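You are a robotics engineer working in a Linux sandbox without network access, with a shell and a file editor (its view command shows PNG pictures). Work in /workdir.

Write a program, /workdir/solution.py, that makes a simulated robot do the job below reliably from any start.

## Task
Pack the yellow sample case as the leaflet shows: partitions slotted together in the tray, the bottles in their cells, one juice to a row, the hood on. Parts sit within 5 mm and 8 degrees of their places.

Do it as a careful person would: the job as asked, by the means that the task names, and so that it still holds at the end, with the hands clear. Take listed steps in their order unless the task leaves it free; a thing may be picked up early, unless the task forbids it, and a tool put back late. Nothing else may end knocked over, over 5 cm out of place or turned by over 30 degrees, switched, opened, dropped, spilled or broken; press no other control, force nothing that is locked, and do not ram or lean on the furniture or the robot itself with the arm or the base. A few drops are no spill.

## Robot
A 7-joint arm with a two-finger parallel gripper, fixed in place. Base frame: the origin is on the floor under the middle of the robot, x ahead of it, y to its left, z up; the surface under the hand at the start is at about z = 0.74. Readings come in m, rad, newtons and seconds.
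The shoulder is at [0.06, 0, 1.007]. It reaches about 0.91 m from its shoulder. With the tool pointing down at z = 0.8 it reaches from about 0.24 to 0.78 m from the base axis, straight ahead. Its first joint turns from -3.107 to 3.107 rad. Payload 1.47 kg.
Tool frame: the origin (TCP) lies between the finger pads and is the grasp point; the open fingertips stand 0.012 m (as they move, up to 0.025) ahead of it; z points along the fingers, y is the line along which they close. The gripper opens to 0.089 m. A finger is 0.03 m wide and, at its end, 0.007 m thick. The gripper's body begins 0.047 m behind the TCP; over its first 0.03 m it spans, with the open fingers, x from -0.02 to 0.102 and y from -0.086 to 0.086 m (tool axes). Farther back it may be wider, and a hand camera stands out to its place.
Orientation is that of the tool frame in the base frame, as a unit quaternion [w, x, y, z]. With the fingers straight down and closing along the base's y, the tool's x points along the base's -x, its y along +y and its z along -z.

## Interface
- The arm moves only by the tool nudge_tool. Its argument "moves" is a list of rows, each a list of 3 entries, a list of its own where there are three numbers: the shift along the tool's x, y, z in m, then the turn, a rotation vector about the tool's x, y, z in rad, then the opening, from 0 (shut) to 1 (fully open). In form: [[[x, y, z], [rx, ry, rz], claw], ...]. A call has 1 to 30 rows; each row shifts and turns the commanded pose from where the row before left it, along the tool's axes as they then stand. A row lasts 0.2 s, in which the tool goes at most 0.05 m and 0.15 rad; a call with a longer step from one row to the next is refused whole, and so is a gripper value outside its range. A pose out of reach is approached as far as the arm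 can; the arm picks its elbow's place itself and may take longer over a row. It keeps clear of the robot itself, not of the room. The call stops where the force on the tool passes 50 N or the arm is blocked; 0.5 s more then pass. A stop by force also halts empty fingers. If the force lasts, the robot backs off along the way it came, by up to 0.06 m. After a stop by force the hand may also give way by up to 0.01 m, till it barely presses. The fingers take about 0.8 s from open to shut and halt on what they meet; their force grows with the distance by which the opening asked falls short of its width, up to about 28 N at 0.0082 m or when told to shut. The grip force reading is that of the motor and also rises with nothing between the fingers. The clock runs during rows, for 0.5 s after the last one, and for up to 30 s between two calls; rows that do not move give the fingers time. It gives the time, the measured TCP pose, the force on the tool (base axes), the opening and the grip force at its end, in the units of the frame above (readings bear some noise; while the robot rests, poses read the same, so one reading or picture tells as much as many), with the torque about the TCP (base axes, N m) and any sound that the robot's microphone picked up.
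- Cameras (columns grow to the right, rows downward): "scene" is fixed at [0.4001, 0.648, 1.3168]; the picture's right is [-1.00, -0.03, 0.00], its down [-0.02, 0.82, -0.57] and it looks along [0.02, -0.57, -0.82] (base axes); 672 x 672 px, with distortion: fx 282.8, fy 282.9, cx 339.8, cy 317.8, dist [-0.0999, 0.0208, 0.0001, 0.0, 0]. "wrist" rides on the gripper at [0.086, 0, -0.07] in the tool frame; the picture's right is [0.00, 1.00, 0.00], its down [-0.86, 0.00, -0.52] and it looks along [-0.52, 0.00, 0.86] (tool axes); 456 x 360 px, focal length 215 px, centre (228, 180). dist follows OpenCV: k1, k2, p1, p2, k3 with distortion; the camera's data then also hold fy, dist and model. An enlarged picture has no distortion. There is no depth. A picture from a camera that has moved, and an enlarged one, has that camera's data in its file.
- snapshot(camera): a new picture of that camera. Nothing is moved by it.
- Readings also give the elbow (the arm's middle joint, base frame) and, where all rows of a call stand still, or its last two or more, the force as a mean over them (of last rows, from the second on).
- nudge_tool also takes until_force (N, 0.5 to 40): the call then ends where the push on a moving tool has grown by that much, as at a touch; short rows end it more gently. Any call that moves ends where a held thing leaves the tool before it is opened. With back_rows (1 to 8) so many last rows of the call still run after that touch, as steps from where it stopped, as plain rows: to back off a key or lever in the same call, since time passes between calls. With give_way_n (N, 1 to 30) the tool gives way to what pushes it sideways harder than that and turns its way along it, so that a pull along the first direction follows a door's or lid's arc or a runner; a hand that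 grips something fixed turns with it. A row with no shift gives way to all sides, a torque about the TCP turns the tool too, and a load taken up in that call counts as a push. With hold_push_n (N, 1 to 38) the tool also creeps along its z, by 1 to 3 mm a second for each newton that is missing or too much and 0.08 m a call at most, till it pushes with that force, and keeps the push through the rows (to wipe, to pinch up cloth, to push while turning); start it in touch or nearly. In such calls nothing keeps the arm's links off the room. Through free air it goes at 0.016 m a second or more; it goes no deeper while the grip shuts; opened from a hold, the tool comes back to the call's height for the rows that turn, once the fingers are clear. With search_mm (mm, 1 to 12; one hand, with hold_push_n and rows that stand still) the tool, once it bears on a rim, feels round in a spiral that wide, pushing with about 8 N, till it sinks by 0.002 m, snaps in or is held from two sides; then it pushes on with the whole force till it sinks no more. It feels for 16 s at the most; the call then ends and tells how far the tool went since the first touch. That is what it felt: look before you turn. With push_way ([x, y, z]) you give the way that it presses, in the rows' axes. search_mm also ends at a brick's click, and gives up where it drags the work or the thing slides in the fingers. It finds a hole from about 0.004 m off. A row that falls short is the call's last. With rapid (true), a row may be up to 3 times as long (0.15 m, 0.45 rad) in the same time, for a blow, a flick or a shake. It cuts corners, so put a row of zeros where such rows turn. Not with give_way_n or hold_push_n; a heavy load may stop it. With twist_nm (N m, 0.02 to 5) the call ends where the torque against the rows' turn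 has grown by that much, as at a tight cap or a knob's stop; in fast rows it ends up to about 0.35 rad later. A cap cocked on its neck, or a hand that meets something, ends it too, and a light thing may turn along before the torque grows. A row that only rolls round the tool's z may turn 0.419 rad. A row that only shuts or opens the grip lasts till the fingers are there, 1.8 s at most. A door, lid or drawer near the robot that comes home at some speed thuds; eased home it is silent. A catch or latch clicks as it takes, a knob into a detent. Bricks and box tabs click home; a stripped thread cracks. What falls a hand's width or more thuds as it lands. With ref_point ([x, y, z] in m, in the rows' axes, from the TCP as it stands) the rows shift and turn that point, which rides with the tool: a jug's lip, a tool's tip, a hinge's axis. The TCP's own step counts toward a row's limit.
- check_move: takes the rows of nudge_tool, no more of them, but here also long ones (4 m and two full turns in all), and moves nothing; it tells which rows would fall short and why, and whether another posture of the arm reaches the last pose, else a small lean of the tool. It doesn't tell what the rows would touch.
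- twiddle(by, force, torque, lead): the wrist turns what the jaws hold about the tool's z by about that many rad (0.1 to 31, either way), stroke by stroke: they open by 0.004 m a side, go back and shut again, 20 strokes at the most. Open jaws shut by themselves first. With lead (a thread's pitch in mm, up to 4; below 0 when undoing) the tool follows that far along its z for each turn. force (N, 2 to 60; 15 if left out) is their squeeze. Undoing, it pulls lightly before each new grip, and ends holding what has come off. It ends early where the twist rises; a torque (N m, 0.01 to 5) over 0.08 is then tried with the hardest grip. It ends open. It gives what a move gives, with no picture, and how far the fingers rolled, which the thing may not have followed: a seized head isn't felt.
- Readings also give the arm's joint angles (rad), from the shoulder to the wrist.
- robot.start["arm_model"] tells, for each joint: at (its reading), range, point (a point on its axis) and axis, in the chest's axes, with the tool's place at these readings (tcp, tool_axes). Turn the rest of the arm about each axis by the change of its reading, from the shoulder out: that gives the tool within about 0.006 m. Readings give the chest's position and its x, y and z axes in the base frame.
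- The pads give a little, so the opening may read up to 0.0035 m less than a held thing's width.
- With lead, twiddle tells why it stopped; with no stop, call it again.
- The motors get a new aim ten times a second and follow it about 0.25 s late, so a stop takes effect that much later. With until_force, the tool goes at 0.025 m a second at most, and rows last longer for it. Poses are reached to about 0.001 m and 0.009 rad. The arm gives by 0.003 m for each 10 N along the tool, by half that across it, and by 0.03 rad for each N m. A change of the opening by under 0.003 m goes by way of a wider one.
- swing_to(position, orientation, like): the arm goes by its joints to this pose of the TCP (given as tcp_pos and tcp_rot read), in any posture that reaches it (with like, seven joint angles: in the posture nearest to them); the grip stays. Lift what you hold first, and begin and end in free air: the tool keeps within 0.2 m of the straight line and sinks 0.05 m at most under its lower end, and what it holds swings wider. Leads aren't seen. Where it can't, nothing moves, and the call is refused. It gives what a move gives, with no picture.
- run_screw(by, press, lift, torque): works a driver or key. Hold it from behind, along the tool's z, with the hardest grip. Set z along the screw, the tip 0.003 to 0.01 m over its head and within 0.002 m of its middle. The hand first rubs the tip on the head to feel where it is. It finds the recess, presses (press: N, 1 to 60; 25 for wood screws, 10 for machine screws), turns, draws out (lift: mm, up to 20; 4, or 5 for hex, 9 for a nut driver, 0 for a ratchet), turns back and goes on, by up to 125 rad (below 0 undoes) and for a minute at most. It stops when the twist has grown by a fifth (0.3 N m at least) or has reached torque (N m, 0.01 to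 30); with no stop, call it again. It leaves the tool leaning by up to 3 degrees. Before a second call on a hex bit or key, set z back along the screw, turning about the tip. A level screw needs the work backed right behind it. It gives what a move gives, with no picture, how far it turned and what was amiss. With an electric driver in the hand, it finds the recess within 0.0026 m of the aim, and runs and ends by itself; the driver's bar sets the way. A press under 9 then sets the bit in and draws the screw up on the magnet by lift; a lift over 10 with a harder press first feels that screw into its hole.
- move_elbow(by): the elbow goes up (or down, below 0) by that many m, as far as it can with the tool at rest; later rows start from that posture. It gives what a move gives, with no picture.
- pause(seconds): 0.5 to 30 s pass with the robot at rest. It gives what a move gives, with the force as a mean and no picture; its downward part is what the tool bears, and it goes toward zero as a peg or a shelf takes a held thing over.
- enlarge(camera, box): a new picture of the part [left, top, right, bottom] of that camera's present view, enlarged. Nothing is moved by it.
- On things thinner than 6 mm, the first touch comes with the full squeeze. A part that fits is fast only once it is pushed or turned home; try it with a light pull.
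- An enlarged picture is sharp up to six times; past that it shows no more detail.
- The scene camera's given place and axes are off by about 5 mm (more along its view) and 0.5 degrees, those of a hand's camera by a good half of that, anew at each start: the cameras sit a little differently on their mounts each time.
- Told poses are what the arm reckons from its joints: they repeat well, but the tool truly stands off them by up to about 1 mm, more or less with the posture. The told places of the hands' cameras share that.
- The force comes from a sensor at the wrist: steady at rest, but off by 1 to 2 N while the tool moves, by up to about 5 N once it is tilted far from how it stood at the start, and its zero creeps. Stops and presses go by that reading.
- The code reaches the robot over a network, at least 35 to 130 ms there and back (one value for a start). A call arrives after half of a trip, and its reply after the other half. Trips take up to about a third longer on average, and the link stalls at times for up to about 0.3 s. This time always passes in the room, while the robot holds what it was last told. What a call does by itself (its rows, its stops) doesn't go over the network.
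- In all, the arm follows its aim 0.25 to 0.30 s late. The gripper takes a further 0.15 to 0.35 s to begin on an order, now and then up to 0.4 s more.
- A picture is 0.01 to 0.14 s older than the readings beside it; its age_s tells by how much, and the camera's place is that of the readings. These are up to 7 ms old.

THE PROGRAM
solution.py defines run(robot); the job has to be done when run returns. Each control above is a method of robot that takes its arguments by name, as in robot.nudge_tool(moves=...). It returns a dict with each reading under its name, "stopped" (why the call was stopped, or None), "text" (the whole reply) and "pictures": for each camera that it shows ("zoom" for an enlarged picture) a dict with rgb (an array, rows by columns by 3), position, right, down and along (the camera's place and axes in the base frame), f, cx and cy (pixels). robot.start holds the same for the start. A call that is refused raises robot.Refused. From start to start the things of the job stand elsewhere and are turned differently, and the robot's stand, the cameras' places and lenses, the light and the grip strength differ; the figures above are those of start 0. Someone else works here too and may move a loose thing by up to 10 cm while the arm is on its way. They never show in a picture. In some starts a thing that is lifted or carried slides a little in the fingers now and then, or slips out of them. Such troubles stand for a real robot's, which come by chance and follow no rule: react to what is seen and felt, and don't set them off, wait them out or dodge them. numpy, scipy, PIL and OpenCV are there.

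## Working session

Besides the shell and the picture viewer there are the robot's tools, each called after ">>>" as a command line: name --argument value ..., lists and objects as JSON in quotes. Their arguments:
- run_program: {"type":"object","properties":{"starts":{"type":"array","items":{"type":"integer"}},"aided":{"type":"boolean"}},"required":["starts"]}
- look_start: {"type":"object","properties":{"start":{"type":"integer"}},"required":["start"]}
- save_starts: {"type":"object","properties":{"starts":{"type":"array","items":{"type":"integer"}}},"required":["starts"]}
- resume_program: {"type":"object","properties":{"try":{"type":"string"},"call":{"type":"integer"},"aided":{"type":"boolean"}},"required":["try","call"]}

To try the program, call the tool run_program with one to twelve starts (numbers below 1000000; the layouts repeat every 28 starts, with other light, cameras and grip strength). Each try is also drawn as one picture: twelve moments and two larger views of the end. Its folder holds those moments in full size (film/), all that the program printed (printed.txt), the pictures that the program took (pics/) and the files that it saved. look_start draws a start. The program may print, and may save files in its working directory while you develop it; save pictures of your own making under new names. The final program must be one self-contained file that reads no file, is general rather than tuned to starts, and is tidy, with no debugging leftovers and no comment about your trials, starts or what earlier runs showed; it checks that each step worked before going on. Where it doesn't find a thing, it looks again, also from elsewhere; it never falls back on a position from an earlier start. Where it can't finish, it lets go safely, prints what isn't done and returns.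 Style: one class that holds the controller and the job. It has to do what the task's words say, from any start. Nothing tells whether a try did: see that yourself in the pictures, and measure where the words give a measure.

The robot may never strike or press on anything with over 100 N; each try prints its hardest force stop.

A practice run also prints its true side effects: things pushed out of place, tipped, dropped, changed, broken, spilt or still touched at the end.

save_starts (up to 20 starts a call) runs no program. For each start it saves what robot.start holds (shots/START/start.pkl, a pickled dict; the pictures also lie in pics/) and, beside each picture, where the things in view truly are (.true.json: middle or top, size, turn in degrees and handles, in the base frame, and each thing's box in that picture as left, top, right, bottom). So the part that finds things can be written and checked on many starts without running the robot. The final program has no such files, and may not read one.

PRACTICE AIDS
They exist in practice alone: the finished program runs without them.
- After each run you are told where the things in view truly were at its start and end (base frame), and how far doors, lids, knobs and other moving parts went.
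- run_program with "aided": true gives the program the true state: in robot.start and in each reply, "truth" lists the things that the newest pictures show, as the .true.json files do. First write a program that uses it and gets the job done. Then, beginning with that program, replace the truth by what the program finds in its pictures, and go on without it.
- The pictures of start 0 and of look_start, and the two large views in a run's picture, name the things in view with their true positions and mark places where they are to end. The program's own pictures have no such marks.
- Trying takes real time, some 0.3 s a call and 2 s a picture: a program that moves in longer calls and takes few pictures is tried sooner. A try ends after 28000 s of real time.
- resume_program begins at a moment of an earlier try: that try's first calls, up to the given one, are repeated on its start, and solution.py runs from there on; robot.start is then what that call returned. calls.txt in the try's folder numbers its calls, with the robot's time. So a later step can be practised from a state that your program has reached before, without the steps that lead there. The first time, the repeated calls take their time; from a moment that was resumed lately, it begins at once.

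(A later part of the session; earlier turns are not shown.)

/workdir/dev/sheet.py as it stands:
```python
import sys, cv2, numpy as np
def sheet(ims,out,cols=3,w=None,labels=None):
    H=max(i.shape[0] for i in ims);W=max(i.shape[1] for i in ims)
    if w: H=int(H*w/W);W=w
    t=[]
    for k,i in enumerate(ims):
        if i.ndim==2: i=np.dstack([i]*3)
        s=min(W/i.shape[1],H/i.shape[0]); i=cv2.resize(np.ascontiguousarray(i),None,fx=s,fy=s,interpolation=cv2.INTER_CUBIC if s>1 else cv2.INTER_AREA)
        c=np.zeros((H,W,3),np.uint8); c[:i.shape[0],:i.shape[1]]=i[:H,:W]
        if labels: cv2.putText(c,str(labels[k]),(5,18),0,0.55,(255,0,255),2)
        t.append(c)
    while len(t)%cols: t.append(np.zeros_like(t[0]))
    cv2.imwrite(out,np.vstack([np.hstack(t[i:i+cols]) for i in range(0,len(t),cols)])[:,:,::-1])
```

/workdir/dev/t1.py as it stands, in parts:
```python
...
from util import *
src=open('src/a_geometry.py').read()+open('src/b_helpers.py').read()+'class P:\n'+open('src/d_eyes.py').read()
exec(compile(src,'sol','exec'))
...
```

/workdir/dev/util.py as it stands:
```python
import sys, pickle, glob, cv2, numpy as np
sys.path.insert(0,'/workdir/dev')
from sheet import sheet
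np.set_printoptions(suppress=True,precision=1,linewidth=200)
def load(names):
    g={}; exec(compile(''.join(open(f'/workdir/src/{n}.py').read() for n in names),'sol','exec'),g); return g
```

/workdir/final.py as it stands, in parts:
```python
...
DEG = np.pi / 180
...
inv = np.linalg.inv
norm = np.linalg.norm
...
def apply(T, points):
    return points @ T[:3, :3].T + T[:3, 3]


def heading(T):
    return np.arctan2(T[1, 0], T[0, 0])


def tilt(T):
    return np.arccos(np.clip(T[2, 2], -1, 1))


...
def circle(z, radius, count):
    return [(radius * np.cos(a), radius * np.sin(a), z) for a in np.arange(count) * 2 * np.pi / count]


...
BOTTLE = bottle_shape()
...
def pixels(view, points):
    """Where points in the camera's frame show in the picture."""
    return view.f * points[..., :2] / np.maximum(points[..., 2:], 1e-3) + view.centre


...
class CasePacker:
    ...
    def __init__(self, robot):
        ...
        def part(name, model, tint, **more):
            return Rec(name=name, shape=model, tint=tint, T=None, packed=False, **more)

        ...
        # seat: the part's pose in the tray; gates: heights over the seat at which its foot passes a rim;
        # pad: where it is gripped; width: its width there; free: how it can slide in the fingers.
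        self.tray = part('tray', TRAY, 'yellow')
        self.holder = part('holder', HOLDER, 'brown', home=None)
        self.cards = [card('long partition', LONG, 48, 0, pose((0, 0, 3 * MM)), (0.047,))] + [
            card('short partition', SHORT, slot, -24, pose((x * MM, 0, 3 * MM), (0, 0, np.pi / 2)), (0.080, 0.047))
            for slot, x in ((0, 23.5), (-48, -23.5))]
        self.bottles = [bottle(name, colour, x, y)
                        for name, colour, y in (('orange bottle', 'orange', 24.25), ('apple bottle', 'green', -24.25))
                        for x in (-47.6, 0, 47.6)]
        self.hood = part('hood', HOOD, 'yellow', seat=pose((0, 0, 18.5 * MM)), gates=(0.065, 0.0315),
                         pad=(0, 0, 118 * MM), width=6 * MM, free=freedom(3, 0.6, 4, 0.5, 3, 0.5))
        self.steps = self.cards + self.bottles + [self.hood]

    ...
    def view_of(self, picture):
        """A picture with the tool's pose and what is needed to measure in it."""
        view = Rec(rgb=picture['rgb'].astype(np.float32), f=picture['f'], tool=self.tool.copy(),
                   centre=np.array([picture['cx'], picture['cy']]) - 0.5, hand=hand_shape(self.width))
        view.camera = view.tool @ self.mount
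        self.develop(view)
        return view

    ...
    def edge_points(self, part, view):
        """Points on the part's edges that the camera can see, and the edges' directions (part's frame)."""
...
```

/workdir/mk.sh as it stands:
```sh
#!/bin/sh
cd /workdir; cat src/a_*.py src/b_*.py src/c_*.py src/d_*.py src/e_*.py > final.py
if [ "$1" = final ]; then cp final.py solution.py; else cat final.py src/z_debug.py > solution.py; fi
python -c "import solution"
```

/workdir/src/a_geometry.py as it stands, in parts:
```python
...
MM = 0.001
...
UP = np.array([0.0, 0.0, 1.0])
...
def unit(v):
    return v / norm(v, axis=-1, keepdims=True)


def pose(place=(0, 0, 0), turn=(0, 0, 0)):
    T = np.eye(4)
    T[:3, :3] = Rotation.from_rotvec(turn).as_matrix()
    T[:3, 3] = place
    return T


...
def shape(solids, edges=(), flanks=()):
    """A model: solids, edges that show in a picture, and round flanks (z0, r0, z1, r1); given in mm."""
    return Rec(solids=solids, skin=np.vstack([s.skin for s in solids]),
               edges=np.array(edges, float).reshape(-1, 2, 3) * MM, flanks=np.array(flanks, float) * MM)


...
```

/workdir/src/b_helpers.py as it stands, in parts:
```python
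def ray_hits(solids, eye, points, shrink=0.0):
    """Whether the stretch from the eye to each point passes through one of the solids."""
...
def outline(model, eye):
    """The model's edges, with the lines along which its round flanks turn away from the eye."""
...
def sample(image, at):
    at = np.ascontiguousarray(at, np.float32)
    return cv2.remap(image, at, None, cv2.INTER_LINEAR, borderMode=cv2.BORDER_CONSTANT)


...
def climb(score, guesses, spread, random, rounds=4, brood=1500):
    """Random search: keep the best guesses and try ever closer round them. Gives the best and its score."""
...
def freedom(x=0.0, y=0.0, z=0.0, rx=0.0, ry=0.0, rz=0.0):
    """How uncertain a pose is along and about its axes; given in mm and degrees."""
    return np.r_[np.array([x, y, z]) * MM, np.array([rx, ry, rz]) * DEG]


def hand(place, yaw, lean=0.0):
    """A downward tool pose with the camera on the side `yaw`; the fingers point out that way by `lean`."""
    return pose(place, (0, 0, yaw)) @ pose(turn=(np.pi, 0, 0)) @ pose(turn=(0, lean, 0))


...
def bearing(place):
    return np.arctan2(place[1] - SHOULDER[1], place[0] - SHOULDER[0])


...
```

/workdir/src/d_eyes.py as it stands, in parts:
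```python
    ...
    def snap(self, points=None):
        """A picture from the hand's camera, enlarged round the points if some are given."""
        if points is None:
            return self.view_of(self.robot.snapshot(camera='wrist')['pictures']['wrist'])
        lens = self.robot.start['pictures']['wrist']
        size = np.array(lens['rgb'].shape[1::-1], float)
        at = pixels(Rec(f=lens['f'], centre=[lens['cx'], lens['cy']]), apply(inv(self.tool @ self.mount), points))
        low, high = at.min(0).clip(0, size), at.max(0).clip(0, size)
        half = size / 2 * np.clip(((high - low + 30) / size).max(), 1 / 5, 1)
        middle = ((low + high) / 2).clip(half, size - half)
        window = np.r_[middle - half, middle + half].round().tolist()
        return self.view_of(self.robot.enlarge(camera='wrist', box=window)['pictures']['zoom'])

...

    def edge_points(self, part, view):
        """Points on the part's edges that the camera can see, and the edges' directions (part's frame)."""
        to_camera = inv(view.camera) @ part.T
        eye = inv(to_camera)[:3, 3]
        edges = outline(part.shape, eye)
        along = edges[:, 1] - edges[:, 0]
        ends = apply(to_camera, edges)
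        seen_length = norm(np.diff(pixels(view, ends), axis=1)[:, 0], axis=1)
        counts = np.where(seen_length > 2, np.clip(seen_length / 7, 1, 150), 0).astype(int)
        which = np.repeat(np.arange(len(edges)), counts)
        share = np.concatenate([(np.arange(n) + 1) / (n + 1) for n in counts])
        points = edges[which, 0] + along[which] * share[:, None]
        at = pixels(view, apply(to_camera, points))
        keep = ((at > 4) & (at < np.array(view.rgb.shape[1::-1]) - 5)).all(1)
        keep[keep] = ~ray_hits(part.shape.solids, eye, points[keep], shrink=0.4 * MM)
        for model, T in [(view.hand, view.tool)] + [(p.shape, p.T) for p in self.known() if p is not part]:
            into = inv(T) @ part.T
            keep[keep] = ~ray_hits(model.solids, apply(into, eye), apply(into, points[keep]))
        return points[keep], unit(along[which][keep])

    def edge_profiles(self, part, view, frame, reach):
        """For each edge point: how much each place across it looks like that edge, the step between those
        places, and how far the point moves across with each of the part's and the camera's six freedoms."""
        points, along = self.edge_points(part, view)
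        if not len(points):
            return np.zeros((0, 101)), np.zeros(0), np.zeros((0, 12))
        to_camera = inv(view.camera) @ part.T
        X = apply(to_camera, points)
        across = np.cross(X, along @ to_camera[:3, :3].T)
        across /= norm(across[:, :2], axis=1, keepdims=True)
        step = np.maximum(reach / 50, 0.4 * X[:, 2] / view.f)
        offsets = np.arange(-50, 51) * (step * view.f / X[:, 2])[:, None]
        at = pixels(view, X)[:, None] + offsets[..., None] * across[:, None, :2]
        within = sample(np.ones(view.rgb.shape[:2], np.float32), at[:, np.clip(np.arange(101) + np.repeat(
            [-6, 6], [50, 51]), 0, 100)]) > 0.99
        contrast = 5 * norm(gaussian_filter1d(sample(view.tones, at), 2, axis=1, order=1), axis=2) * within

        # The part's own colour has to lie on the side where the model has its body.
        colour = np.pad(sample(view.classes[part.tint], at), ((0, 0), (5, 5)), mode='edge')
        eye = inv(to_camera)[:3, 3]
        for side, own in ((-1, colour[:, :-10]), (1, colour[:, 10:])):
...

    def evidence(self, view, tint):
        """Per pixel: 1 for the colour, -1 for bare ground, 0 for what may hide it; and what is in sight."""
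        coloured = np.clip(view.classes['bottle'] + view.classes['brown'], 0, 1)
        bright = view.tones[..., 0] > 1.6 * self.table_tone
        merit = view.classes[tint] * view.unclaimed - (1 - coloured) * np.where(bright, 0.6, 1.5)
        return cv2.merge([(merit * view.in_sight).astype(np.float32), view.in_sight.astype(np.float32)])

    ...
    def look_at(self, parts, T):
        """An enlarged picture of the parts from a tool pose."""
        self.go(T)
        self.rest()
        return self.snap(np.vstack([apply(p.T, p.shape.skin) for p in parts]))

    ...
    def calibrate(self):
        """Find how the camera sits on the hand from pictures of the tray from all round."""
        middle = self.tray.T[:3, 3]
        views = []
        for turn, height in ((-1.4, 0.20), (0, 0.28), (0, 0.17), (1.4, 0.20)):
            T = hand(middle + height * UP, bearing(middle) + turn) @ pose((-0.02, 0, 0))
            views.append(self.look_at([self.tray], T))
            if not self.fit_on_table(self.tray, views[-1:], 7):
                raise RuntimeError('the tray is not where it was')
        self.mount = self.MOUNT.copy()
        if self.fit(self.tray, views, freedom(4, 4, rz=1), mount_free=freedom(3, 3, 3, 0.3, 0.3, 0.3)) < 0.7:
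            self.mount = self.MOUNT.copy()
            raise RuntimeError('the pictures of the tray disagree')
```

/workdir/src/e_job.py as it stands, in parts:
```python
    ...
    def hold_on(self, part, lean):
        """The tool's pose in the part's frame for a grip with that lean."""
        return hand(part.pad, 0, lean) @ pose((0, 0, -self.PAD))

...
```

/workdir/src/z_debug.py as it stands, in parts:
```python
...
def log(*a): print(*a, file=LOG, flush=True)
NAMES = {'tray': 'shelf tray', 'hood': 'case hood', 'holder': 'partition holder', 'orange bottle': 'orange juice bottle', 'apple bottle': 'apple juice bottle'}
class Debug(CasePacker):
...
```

```bash
cd /workdir; cat > dev/rp.py <<'E'
import sys,time; sys.path.insert(0,'/workdir/dev'); sys.path.insert(0,'/workdir')
from util import *
from final import *
import final
NAMES = {'tray': 'shelf tray', 'hood': 'case hood', 'holder': 'partition holder', 'orange bottle': 'orange juice bottle', 'apple bottle': 'apple juice bottle'}
class Replay(CasePacker):
    def __init__(s,run):
        super().__init__(Rec(start=dict(tcp_rot=[1,0,0,0],tcp_pos=[0,0,0],grip_width=0,ft_force=[0,0,0])))
        s.d=pickle.load(open(glob.glob(f'/workdir/runs/{run}*/dbg.pkl')[0],'rb')); s.proto={p.name:p for p in [s.tray,s.holder]+s.steps}
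    def known(s): return s.others
    def view(s,n,mount=None):
        p=dict(s.d['pics'][n]); p['rgb']=cv2.imdecode(p['rgb'],1); s.tool=p['T']; s.width=p['w']; s.gain=p['gain']; s.mount=p['mount'] if mount is None else mount
        v=s.view_of(p); v.truth=p['truth']; return v
    def mk(s,name,T): return Rec(**{**vars(s.proto[name]),'T':T.copy()})
    def setup(s,k):
        f=s.d['fits'][k]; V=[s.view(n,f['mount']) for n in f['views']]; s.others=[s.mk(*o) for o in f['others']]; return f,s.mk(f['name'],f['T0']),V
    def err(s,part,v):
        c=[t for t in v.truth if t['name']==NAMES.get(part.name,part.name)]
        if not c: return None
        mid=apply(part.T,np.array([0,0,c[0]['size'][2]/2])); t=min(c,key=lambda t:norm(t['centre']-mid))
        return np.r_[part.T[:3,:3].T@(mid-t['centre'])*1e3,0 if part.shape is BOTTLE else (heading(part.T)/DEG-t['yaw']+90)%180-90,tilt(part.T)/DEG-t['tilt']]
    def draw(s,v,parts,k=2):
        im=cv2.resize(v.rgb.astype('u1'),None,fx=k,fy=k,interpolation=cv2.INTER_CUBIC)
        for p,col in zip(parts,((0,255,255),(255,0,255),(255,255,255))*4):
            pts,_=s.edge_points(p,v)
            for u in pixels(v,apply(inv(v.camera)@p.T,pts)): cv2.circle(im,tuple((((u+.5)*k-.5)*8).astype(int).tolist()),10,col,-1,cv2.LINE_AA,3)
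        return im
if __name__=='__main__':
    r=Replay(sys.argv[1]); ims=[]; L=[]
    for a in sys.argv[2:]:
        if a[0]=='p': ims.append(cv2.resize(r.view(int(a[1:])).rgb.astype('u1'),None,fx=2,fy=2)); L.append(a); continue
        f,p,V=r.setup(int(a)); p.T=f['T']; ims+=[r.draw(v,[p]) for v in V]; L+=[a]*len(V)
    sheet(ims,'/tmp/s.png',2 if len(ims)<5 else 3,w=800 if len(ims)<5 else 600,labels=L)
E
python dev/rp.py 015 9
```

```text
(no output)
```

View /tmp/s.png

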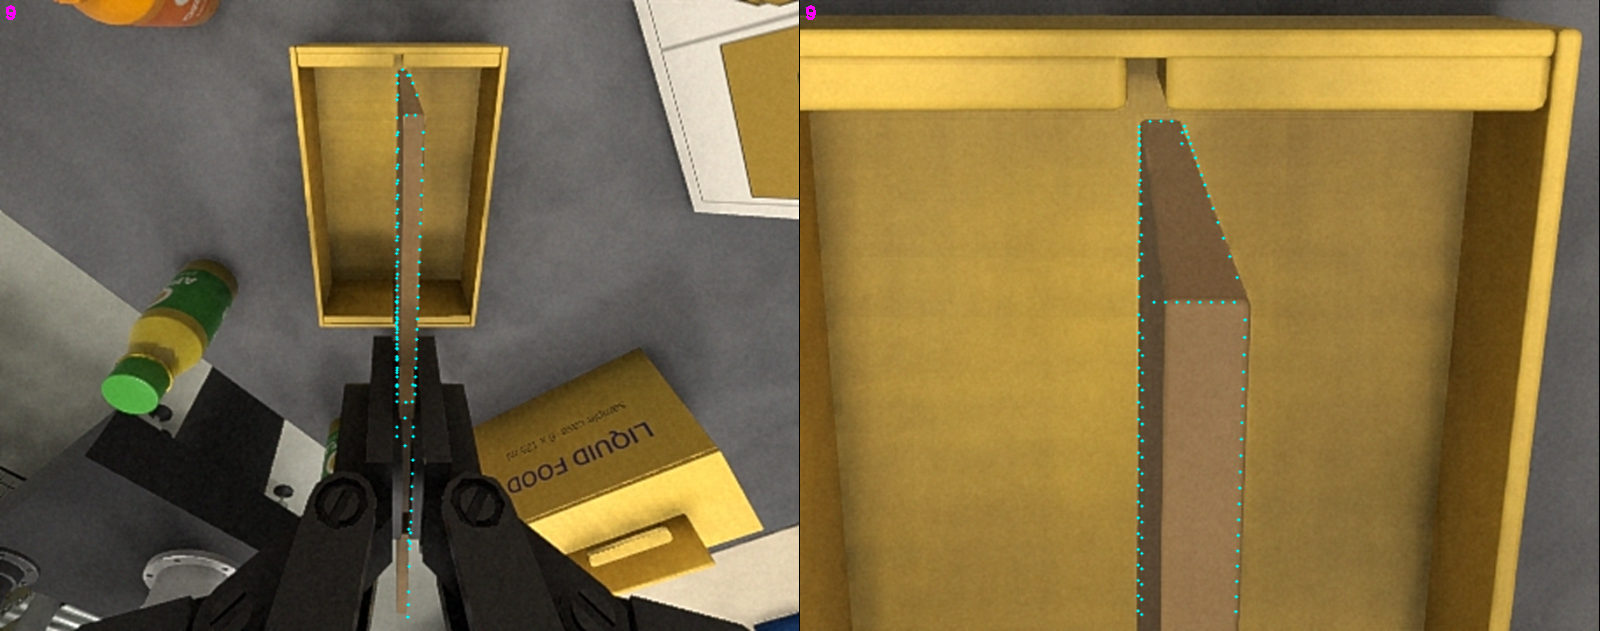

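```bash
cd /workdir; python - <<'E'
s=open('src/d_eyes.py').read()
a=s.index("    def edge_points(self"); b=s.index("    def evidence(self")
new='''    def edge_points(self, part, view):
        """Points on the part's edges that the camera can see, in the part's frame; with the edge's direction
        and a weight by which long edges don't drown the short ones."""
        to_camera = inv(view.camera) @ part.T
        eye = inv(to_camera)[:3, 3]
        edges = outline(part.shape, eye)
        along = edges[:, 1] - edges[:, 0]
        seen_length = norm(np.diff(pixels(view, apply(to_camera, edges)), axis=1)[:, 0], axis=1)
        counts = np.where(seen_length > 2, np.clip(seen_length / 6, 1, 150), 0).astype(int)
        which = np.repeat(np.arange(len(edges)), counts)
        share = np.concatenate([(np.arange(n) + 1) / (n + 1) for n in counts])
        points = edges[which, 0] + along[which] * share[:, None]
        at = pixels(view, apply(to_camera, points))
        keep = ((at > 4) & (at < np.array(view.rgb.shape[1::-1]) - 5)).all(1)
        keep[keep] = ~ray_hits(part.shape.solids, eye, points[keep], shrink=0.4 * MM)
        for model, T in [(view.hand, view.tool)] + [(p.shape, p.T) for p in self.known() if p is not part]:
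            into = inv(T) @ part.T
            keep[keep] = ~ray_hits(model.solids, apply(into, eye), apply(into, points[keep]))
        which = which[keep]
        return points[keep], unit(along[which]), np.minimum(1, (np.bincount(which)[which] / 5) ** -0.5)

    def edge_profiles(self, part, view, frame, spread, reach):
        """For each edge point: how much 101 places across it look like that edge, the step between them,
        how far the point moves across with each freedom of the part and of the camera, and its weight."""
        points, along, weight = self.edge_points(part, view)
        if not len(points):
            return np.zeros((0, 101)), np.zeros(0), np.zeros((0, 12)), np.zeros(0)
        to_camera, to_frame = inv(view.camera) @ part.T, inv(frame) @ view.camera
        X = apply(to_camera, points)
        across = np.cross(X, along @ to_camera[:3, :3].T)
        across /= norm(across[:, :2], axis=1, keepdims=True)
        normal = across @ to_frame[:3, :3].T
        moves = np.hstack([normal, np.cross(apply(to_frame, X), normal), -across, -np.cross(X, across)]) * spread

        pixel = X[:, 2] / view.f
        step = np.maximum(np.maximum(reach * norm(moves, axis=1), 2 * MM) / 50, 0.4 * pixel)
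        offsets = np.arange(-55, 56) * (step / pixel)[:, None]
        at = pixels(view, X)[:, None] + offsets[..., None] * across[:, None, :2]
        within = sample(np.ones(view.rgb.shape[:2], np.float32), at) > 0.99
        contrast = 5 * norm(gaussian_filter1d(sample(view.tones, at), 2, axis=1, order=1), axis=2)
        contrast = contrast[:, 5:-5] * (within[:, :-10] & within[:, 10:])

        # The part's own colour has to lie on the side where the model has its body.
        colour = sample(view.classes[part.tint], at)
        for side, own in ((-1, colour[:, :-10]), (1, colour[:, 10:])):
            beside = X + side * np.maximum(5 * step, 0.4 * MM)[:, None] * across * [1, 1, 0]
            body = ray_hits(part.shape.solids, inv(to_camera)[:3, 3], apply(inv(to_camera), 5 * beside))
            contrast *= np.where(body[:, None], 0.25 + 0.75 * own, 1 - 0.4 * own)
        return contrast, step, moves, weight

    def fit(self, part, views, free, frame=None, mount_free=freedom()):
        """Move the part's model onto its edges in the views, within its freedom about `frame` (its own by
        default), and the camera's mount within its own. Gives the share of the edges that were found."""
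        frame = part.T.copy() if frame is None else frame
        T0, mount0 = part.T.copy(), self.mount.copy()
        spread = np.r_[free, mount_free]
        x, support = np.zeros(12), 0.0
        for reach, near in ((3.2, None), (1.0, None), (0, 0.7 * MM), (0, 0.45 * MM), (0, 0.35 * MM)):
            contrast, step, moves, weight = (np.concatenate(a) for a in zip(
                *(self.edge_profiles(part, view, frame, spread, reach) for view in views)))
            if len(step) < 12:
                return 0.0
            if near is None:
                x = self.search_edges(contrast, moves / step[:, None], weight, x, (spread > 0) * reach / 3)
            else:
                x, support = self.snap_to_edges(contrast, step, moves, weight, x, np.maximum(near, 4 * step))
            d = x * spread
            part.T = frame @ pose(d[:3], d[3:6]) @ inv(frame) @ T0
            self.mount = mount0 @ pose(d[6:9], d[9:])
            for view in views:
                view.camera = view.tool @ self.mount
        return support

    def search_edges(self, contrast, moves, weight, x, spread):
        rows = self.random.permutation(len(moves))[:600]
        merit = np.pad(contrast[rows] / (contrast[rows] + 15), ((0, 0), (1, 1))) * weight[rows, None]

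        def score(guesses):
            at = np.clip(51.5 + (guesses - x) @ moves[rows].T, 0, 102).astype(int)
            return merit[np.arange(len(rows)), at].sum(1) - 0.3 * (guesses ** 2).sum(1)

        guesses = x + 1.2 * spread * self.random.normal(size=(4000, 12)) * self.random.uniform(0.2, 1.2, (4000, 1))
        return climb(score, np.vstack([x, guesses]), spread, self.random)[0]

    @staticmethod
    def snap_to_edges(contrast, step, moves, weight, x, near):
        """Robust least squares on the nearest clear edge of each profile."""
        peaks = (contrast[:, 1:-1] > contrast[:, :-2]) & (contrast[:, 1:-1] >= contrast[:, 2:])
        merit = peaks * contrast[:, 1:-1] * np.exp(-0.5 * (np.arange(-49, 50) * (step / near)[:, None]) ** 2)
        rows, best = np.arange(len(step)), merit.argmax(1) + 1
        before, peak, after = (contrast[rows, best + k] for k in (-1, 0, 1))
        found = (best - 50 + 0.5 * (before - after) / np.minimum(before - 2 * peak + after, -1e-6)) * step
        trust = peak ** 2 / (peak ** 2 + 12 ** 2) * (merit.max(1) > 0.5)
        d = np.zeros(12)
        for _ in range(8):
            pull = weight * trust / (0.25 * near ** 2 + 2 * (found - moves @ d) ** 2)
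            d = np.linalg.solve(moves.T * pull @ moves + np.eye(12), moves.T @ (pull * found) - x)
        fits = (trust > 0.15) & (abs(found - moves @ d) < np.maximum(near, 0.7 * MM))
        return x + d, np.average(fits, weights=weight)

'''
s=s[:a]+new+s[b:]
a=s.index("        middle = self.tray.T[:3, 3]\n        views = []")
s=s[:a]+'''        if self.tray.T is None:
            raise RuntimeError('the tray was not found')
        middle = self.tray.T[:3, 3]
        views = [self.look_at([self.tray], hand(middle + height * UP, bearing(middle) + turn) @ pose((-0.02, 0, 0)))
                 for turn, height in ((-1.4, 0.20), (0, 0.28), (0, 0.17), (1.4, 0.20))]
        for doubt in (6, 2):
            self.fit(self.tray, views, freedom(doubt, doubt, rz=doubt / 2), mount_free=freedom(3, 3, 3, 0.3, 0.3, 0.3))
        if min(self.fit(self.tray, [view], freedom(0.4, 0.4)) for view in views) < 0.7:
            self.mount = self.MOUNT.copy()
            raise RuntimeError('the pictures of the tray disagree')
'''
s=s.replace("half = size / 2 * np.clip(((high - low + 30) / size).max(), 1 / 5, 1)","half = size / 2 * np.clip(((high - low + 36) / size).max(), 1 / 5, 1)")
open('src/d_eyes.py','w').write(s)
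E
sed -i 's/pts,_=s.edge_points/pts,_,_=s.edge_points/' dev/rp.py; ./mk.sh; cat > /tmp/a.py <<'E'
import sys; sys.path.insert(0,'dev')
from rp import *
r=Replay('015')
for k,f in list(enumerate(r.d['fits']))[:26]:
    if not f['held']: continue
    f,p,V=r.setup(k); G=inv(r.hold_on(p,0)); o=[]
    for d in (pose(),pose((.003,0,-.006),(0,.05,0)),pose((-.003,0,-.008),(0,-.08,0))):
        p.T=V[0].tool@d@G; su=r.fit(p,V,f['free'],f['frame']); o.append('%.2f %s'%(su,r.err(p,V[0])))
    print(k,*o)
E
python /tmp/a.py
```

```text
9 0.96 [-0.3  0.4 -1.  -0.1  0.1] 0.97 [-0.3  0.4 -0.5 -0.1  0.1] 0.97 [-0.2  0.4  0.2 -0.1  0.2]
11 0.93 [-0.3  0.  -1.  -0.2 -0.2] 0.94 [-0.2  0.1 -0.7 -0.2 -0.2] 0.94 [-0.4  0.1 -0.1 -0.2 -0.4]
13 0.97 [-0.9  0.1 -1.4 -0.   0.5] 0.97 [-0.8  0.1  0.  -0.   0.5] 0.98 [-0.8  0.1  0.1 -0.   0.6]
15 0.95 [-0.7  0.2 -0.6 -0.1 -0.2] 0.96 [-0.5  0.2  0.6 -0.1 -0.2] 0.96 [-0.5  0.2  0.7 -0.1 -0.2]
17 0.96 [-0.8  0.4 -0.8  0.1 -0.2] 0.97 [-0.7  0.5  0.4  0.1 -0.3] 0.97 [-0.7  0.5  0.4  0.1 -0.3]
19 0.97 [-0.3 -0.2 -1.4 -0.1  0.5] 0.97 [-0.3 -0.2 -1.2 -0.1  0.5] 0.98 [-0.2 -0.2 -0.6 -0.1  0.5]
21 0.96 [-0.6  0.1 -1.5  0.5 -0.4] 0.97 [-0.5  0.1 -0.3  0.5 -0.5] 0.96 [-0.6  0.1 -1.3  0.5 -0.4]
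23 0.96 [-0.1  0.4 -0.2  0.5  0.6] 0.96 [-0.1  0.4 -0.   0.5  0.6] 0.84 [-6.   0.7  7.7  0.3  7.3]
25 0.95 [-0.3  0.4  0.1 -0.2 -0.2] 0.95 [-0.3  0.4  0.1 -0.2 -0.2] 0.94 [-0.3  0.4  0.2 -0.2 -0.2]
```

```bash
cd /workdir && cat mk.sh && wc -l src/* && cat src/a_geometry.py src/b_helpers.py
```

```text
#!/bin/sh
cd /workdir; cat src/a_*.py src/b_*.py src/c_*.py src/d_*.py src/e_*.py > final.py
if [ "$1" = final ]; then cp final.py solution.py; else cat final.py src/z_debug.py > solution.py; fi
python -c "import solution"
  152 src/a_geometry.py
  126 src/b_helpers.py
  155 src/c_arm.py
  272 src/d_eyes.py
  262 src/e_job.py
   54 src/z_debug.py
 1021 total
"""Pack the sample case: partitions, two rows of bottles, hood.

The parts are found in pictures of the hand camera by fitting models of their shapes. Right before a part
goes in, it is measured in the fingers, in the same picture as the tray. Lengths are in metres unless a
name or a remark says mm; poses are 4 x 4 matrices in the base frame.
"""
from itertools import product
from types import SimpleNamespace as Rec

import cv2
import numpy as np
from scipy.ndimage import gaussian_filter1d
from scipy.spatial import ConvexHull
from scipy.spatial.transform import Rotation

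MM = 0.001
DEG = np.pi / 180
UP = np.array([0.0, 0.0, 1.0])
SHOULDER = np.array([0.06, 0.0, 1.007])
TABLE = 0.74
inv = np.linalg.inv
norm = np.linalg.norm


def unit(v):
    return v / norm(v, axis=-1, keepdims=True)


def pose(place=(0, 0, 0), turn=(0, 0, 0)):
    T = np.eye(4)
    T[:3, :3] = Rotation.from_rotvec(turn).as_matrix()
    T[:3, 3] = place
    return T


def turn_of(T):
    return Rotation.from_matrix(T[:3, :3]).as_rotvec()


def apply(T, points):
    return points @ T[:3, :3].T + T[:3, 3]


def heading(T):
    return np.arctan2(T[1, 0], T[0, 0])


def tilt(T):
    return np.arccos(np.clip(T[2, 2], -1, 1))


def raised(T, by):
    return pose(by * UP) @ T


def solid(corners, skin):
    """A convex body: its corners, the planes that bound it and points spread over its surface."""
    corners = np.array(corners, float) * MM
    planes = np.unique(ConvexHull(corners).equations.round(7), axis=0)
    return Rec(corners=corners, planes=planes, skin=np.array(skin, float) * MM)


def box(xs, ys, zs):
    grid = product(*(np.linspace(a, b, int(abs(b - a) / 8) + 2) for a, b in (xs, ys, zs)))
    skin = [p for p in grid if p[0] in xs or p[1] in ys or p[2] in zs]
    return solid(list(product(xs, ys, zs)), skin)


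def circle(z, radius, count):
    return [(radius * np.cos(a), radius * np.sin(a), z) for a in np.arange(count) * 2 * np.pi / count]


def cone(z0, r0, z1, r1):
    levels = np.linspace((z0, r0), (z1, r1), int((z1 - z0) / 8) + 2)
    return solid(circle(z0, r0, 24) + circle(z1, r1, 24), [p for z, r in levels for p in circle(z, r, 14)])


def loop(points):
    return list(zip(points, points[1:] + points[:1]))


def rectangle(xs, ys, z):
    return loop([(xs[0], ys[0], z), (xs[1], ys[0], z), (xs[1], ys[1], z), (xs[0], ys[1], z)])


def box_edges(xs, ys, zs):
    posts = [((x, y, zs[0]), (x, y, zs[1])) for x in xs for y in ys]
    return rectangle(xs, ys, zs[0]) + rectangle(xs, ys, zs[1]) + posts


def shape(solids, edges=(), flanks=()):
    """A model: solids, edges that show in a picture, and round flanks (z0, r0, z1, r1); given in mm."""
    return Rec(solids=solids, skin=np.vstack([s.skin for s in solids]),
               edges=np.array(edges, float).reshape(-1, 2, 3) * MM, flanks=np.array(flanks, float) * MM)


def card_shape(profile, spans):
    """A partition, 3 mm thick, from its outline (x, z) and the boxes (xs, zs) that fill it."""
    edges = [e for y in (-1.5, 1.5) for e in loop([(x, y, z) for x, z in profile])]
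    edges += [((x, -1.5, z), (x, 1.5, z)) for x, z in profile]
    return shape([box(xs, (-1.5, 1.5), zs) for xs, zs in spans], edges)


def mirrored(half):
    return half + [(-x, z) for x, z in reversed(half)]


def tray_shape():
    solids = [box((-79, 79), (-50, 50), (0, 3))]
    edges = box_edges((-78.9, 78.9), (-49.9, 49.9), (0.5, 49.9))
    rim = []
    for s in (1, -1):
        solids += [box((-79, 79), (47 * s, 50 * s), (0, 50)), box((76 * s, 79 * s), (-47, 47), (0, 50))]
        solids += [box((70.5 * s, 76 * s), ys, (0, 50)) for ys in ((-47, -2.2), (2.2, 47))]
        half = [(70.3, -46.6), (70.3, -2.2), (75.8, -2.2), (75.8, 2.2), (70.3, 2.2), (70.3, 46.6)]
        rim += [(x * s, y * s, 49.9) for x, y in half]
    return shape(solids, edges + loop(rim))


def bottle_shape():
    flanks = [(3, 21, 72.5, 21), (72.5, 21, 93, 11.5), (98.5, 14, 111.7, 14)]
    rings = [(2.5, 20.7), (18, 21), (63.8, 21), (72.5, 21), (111.7, 13.8)]
    return shape([cone(0, 21, 72.5, 21), cone(72.5, 21, 95, 11), cone(95, 14, 112, 14)],
                 [e for z, r in rings for e in loop(circle(z, r, 48))], flanks)


def hand_shape(opening):
    """Palm, knuckles and fingers in the tool frame, a little larger than they are."""
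    gap = opening / MM / 2
    tip = 25.5 - 13 * (gap / 44.5) ** 2
    solids = [box((-22, 30), (-60, 60), (-110, -47))]
    for s in (1, -1):
        solids += [box((-16, 16), (gap * s, (gap + 8) * s), (0, tip)),
                   box((-17, 17), (gap * s, (gap + 16) * s), (-30, 0)),
                   box((-20, 20), (gap * s, (gap + 44) * s), (-80, -30))]
    return shape(solids)


# Each model stands on its origin, with x along its length.
TRAY = tray_shape()
BOTTLE = bottle_shape()
LABEL_AND_CAP = np.array([p for z in (20, 30, 40, 50, 60, 101, 106, 110) for p in circle(z, 15 - z / 20, 9)]) * MM
LYING = pose((-56 * MM, 0, 21 * MM), (0, np.pi / 2, 0))  # a bottle on its side, cap along x
LONG = card_shape(
    mirrored([(72, 0), (75, 3), (75, 80), (29, 80), (25.7, 76.5), (25.7, 40), (21.3, 40), (21.3, 76.5), (18, 80)]),
    [((-75, 75), (0, 40)), ((-75, -25.7), (40, 80)), ((-21.3, 21.3), (40, 80)), ((25.7, 75), (40, 80))])
SHORT = card_shape(mirrored([(2.2, 40), (2.2, 3.5), (5.5, 0), (46, 0), (46, 80)]),
                   [((-46, 46), (40, 80)), ((-46, -2.2), (0, 40)), ((2.2, 46), (0, 40))])
HOOD = shape([box((-83.5, 83.5), (-54, 54), (0, 101.5)), box((-44, 44), (-3, 3), (101.5, 131))],
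             box_edges((-83.4, 83.4), (-53.9, 53.9), (0.5, 101.4)) + rectangle((-44, 44), (-3, 3), 131))
HOLDER = shape([box((-40, 40), (-62, 62), (0, 24))], box_edges((-40, 40), (-62, 62), (0.5, 24)))
WRIST = shape([box((20, 104), (-40, 40), (-110, -47)), box((-48, 48), (-55, 55), (-300, -77))])  # with the camera


def ray_hits(solids, eye, points, shrink=0.0):
    """Whether the stretch from the eye to each point passes through one of the solids."""
    hit = np.zeros(len(points), bool)
    for body in solids:
        outside = body.planes[:, :3] @ eye + body.planes[:, 3] + shrink
        rate = (points - eye) @ body.planes[:, :3].T + 1e-12
        at = -outside / rate
        hit |= np.where(rate < 0, at, 0).max(1, initial=0) < np.where(rate > 0, at, 1).min(1, initial=1)
    return hit


def gap_to(solids, points):
    """How far the nearest of the points is from the solids, at least; below 0 inside."""
    return min((points @ s.planes[:, :3].T + s.planes[:, 3]).max(1).min() for s in solids)


def outline(model, eye):
    """The model's edges, with the lines along which its round flanks turn away from the eye."""
    edges = [model.edges]
    for z0, r0, z1, r1 in model.flanks:
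        cosine = (r0 + (r1 - r0) * (eye[2] - z0) / (z1 - z0)) / max(norm(eye[:2]), 1e-6)
        if abs(cosine) < 0.95:
            for a in np.arctan2(eye[1], eye[0]) + np.arccos(cosine) * np.array([1, -1]):
                edges.append([[(r * np.cos(a), r * np.sin(a), z) for z, r in ((z0, r0), (z1, r1))]])
    return np.concatenate(edges)


def pixels(view, points):
    """Where points in the camera's frame show in the picture."""
    return view.f * points[..., :2] / np.maximum(points[..., 2:], 1e-3) + view.centre


def sample(image, at):
    at = np.ascontiguousarray(at, np.float32)
    return cv2.remap(image, at, None, cv2.INTER_LINEAR, borderMode=cv2.BORDER_CONSTANT)


def shadow(view, model, T):
    """The pixels that a model covers at a pose."""
    mask = np.zeros(view.rgb.shape[:2], np.uint8)
    for body in model.solids:
        corners = pixels(view, apply(inv(view.camera) @ T, body.corners))
        cv2.fillConvexPoly(mask, cv2.convexHull(np.clip(corners, -2e4, 2e4).round().astype(np.int32)), 1)
    return cv2.dilate(mask, np.ones((3, 3))) > 0


def colour_classes(rgb):
    """How surely each pixel of a white-balanced picture is of each colour of the job, from 0 to 1."""
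    hue, sat, value = cv2.split(cv2.cvtColor(rgb / 255, cv2.COLOR_RGB2HSV))

    def over(x, edge, width):
        return np.clip((x - edge) / width + 0.5, 0, 1)

    lit = over(value, 0.09, 0.06)
    warm = over(hue, 8, 6) * over(-hue, -37, 3)
    return {'yellow': lit * over(hue, 36.5, 3) * over(-hue, -62, 6) * over(sat, 0.42, 0.1),
            'green': lit * over(hue, 68, 10) * over(-hue, -150, 10) * over(sat, 0.28, 0.1),
            'orange': lit * warm * np.maximum(over(-hue, -26.5, 3) * over(sat, 0.45, 0.1), over(sat, 0.76, 0.1)),
            'brown': lit * warm * over(hue, 25.5, 3) * over(sat, 0.31, 0.08) * over(-sat, -0.82, 0.1)}


def climb(score, guesses, spread, random, rounds=4, brood=1500):
    """Random search: keep the best guesses and try ever closer round them. Gives the best and its score."""
    for _ in range(rounds):
        best = guesses[np.argsort(-score(guesses))[:30]]
        spread = spread * 0.45
        guesses = np.vstack([best, best[random.integers(len(best), size=brood)]
                             + spread * random.normal(size=(brood, len(spread)))])
    scores = score(guesses)
    return guesses[scores.argmax()], scores.max()


def freedom(x=0.0, y=0.0, z=0.0, rx=0.0, ry=0.0, rz=0.0):
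    """How uncertain a pose is along and about its axes; given in mm and degrees."""
    return np.r_[np.array([x, y, z]) * MM, np.array([rx, ry, rz]) * DEG]


def hand(place, yaw, lean=0.0):
    """A downward tool pose with the camera on the side `yaw`; the fingers point out that way by `lean`."""
    return pose(place, (0, 0, yaw)) @ pose(turn=(np.pi, 0, 0)) @ pose(turn=(0, lean, 0))


def upright(T):
    return pose(T[:3, 3], (0, 0, heading(T)))


def bearing(place):
    return np.arctan2(place[1] - SHOULDER[1], place[0] - SHOULDER[0])


def stretch(T):
    """How far upper arm and forearm have to span for a tool pose; they can span 0.649."""
    wrist = T[:3, 3] - 0.247 * T[:3, 2] - SHOULDER
    along = wrist @ T[:3, 2]
    return np.hypot(norm(wrist - along * T[:3, 2]) - 0.076, along)


def roll(T):
    """About the last joint's angle: 0 with the camera on the far side of the hand."""
    out = T[:3, :3].T @ (T[:3, 3] - SHOULDER)
    return -np.arctan2(out[1], out[0])


def polar(T):
    """A tool pose as radius, bearing, height, outward and sideways slant, and roll."""
    turn = bearing(T[:3, 3])
    slant = pose(turn=(0, 0, -turn))[:3, :3] @ T[:3, 2]
    return np.array([norm(T[:2, 3] - SHOULDER[:2]), turn, T[2, 3], slant[0], slant[1], roll(T)])


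def from_polar(state):
    radius, turn, height, out, side, rolled = state
    place = np.array([SHOULDER[0] + radius * np.cos(turn), SHOULDER[1] + radius * np.sin(turn), height])
    z = pose(turn=(0, 0, turn))[:3, :3] @ np.array([out, side, -np.sqrt(1 - out ** 2 - side ** 2)])
    far = unit(np.cross(z, np.cross(place - SHOULDER, z)))
    x = np.cos(rolled) * far + np.sin(rolled) * np.cross(z, far)
    return np.vstack([np.stack([x, np.cross(z, x), z, place], axis=1), [0, 0, 0, 1]])


def between(A, B, step):
    """Poses on the straight way from A to B, close enough to each other for one row."""
    shift, turn = B[:3, 3] - A[:3, 3], turn_of(B @ inv(A))
    count = int(max(norm(shift) / step, norm(turn) / min(0.12, 6 * step + 0.03)) + 0.999) or 1
    return [pose(A[:3, 3] + t * shift, t * turn) @ pose(-A[:3, 3]) @ A for t in np.arange(1, count + 1) / count]
```

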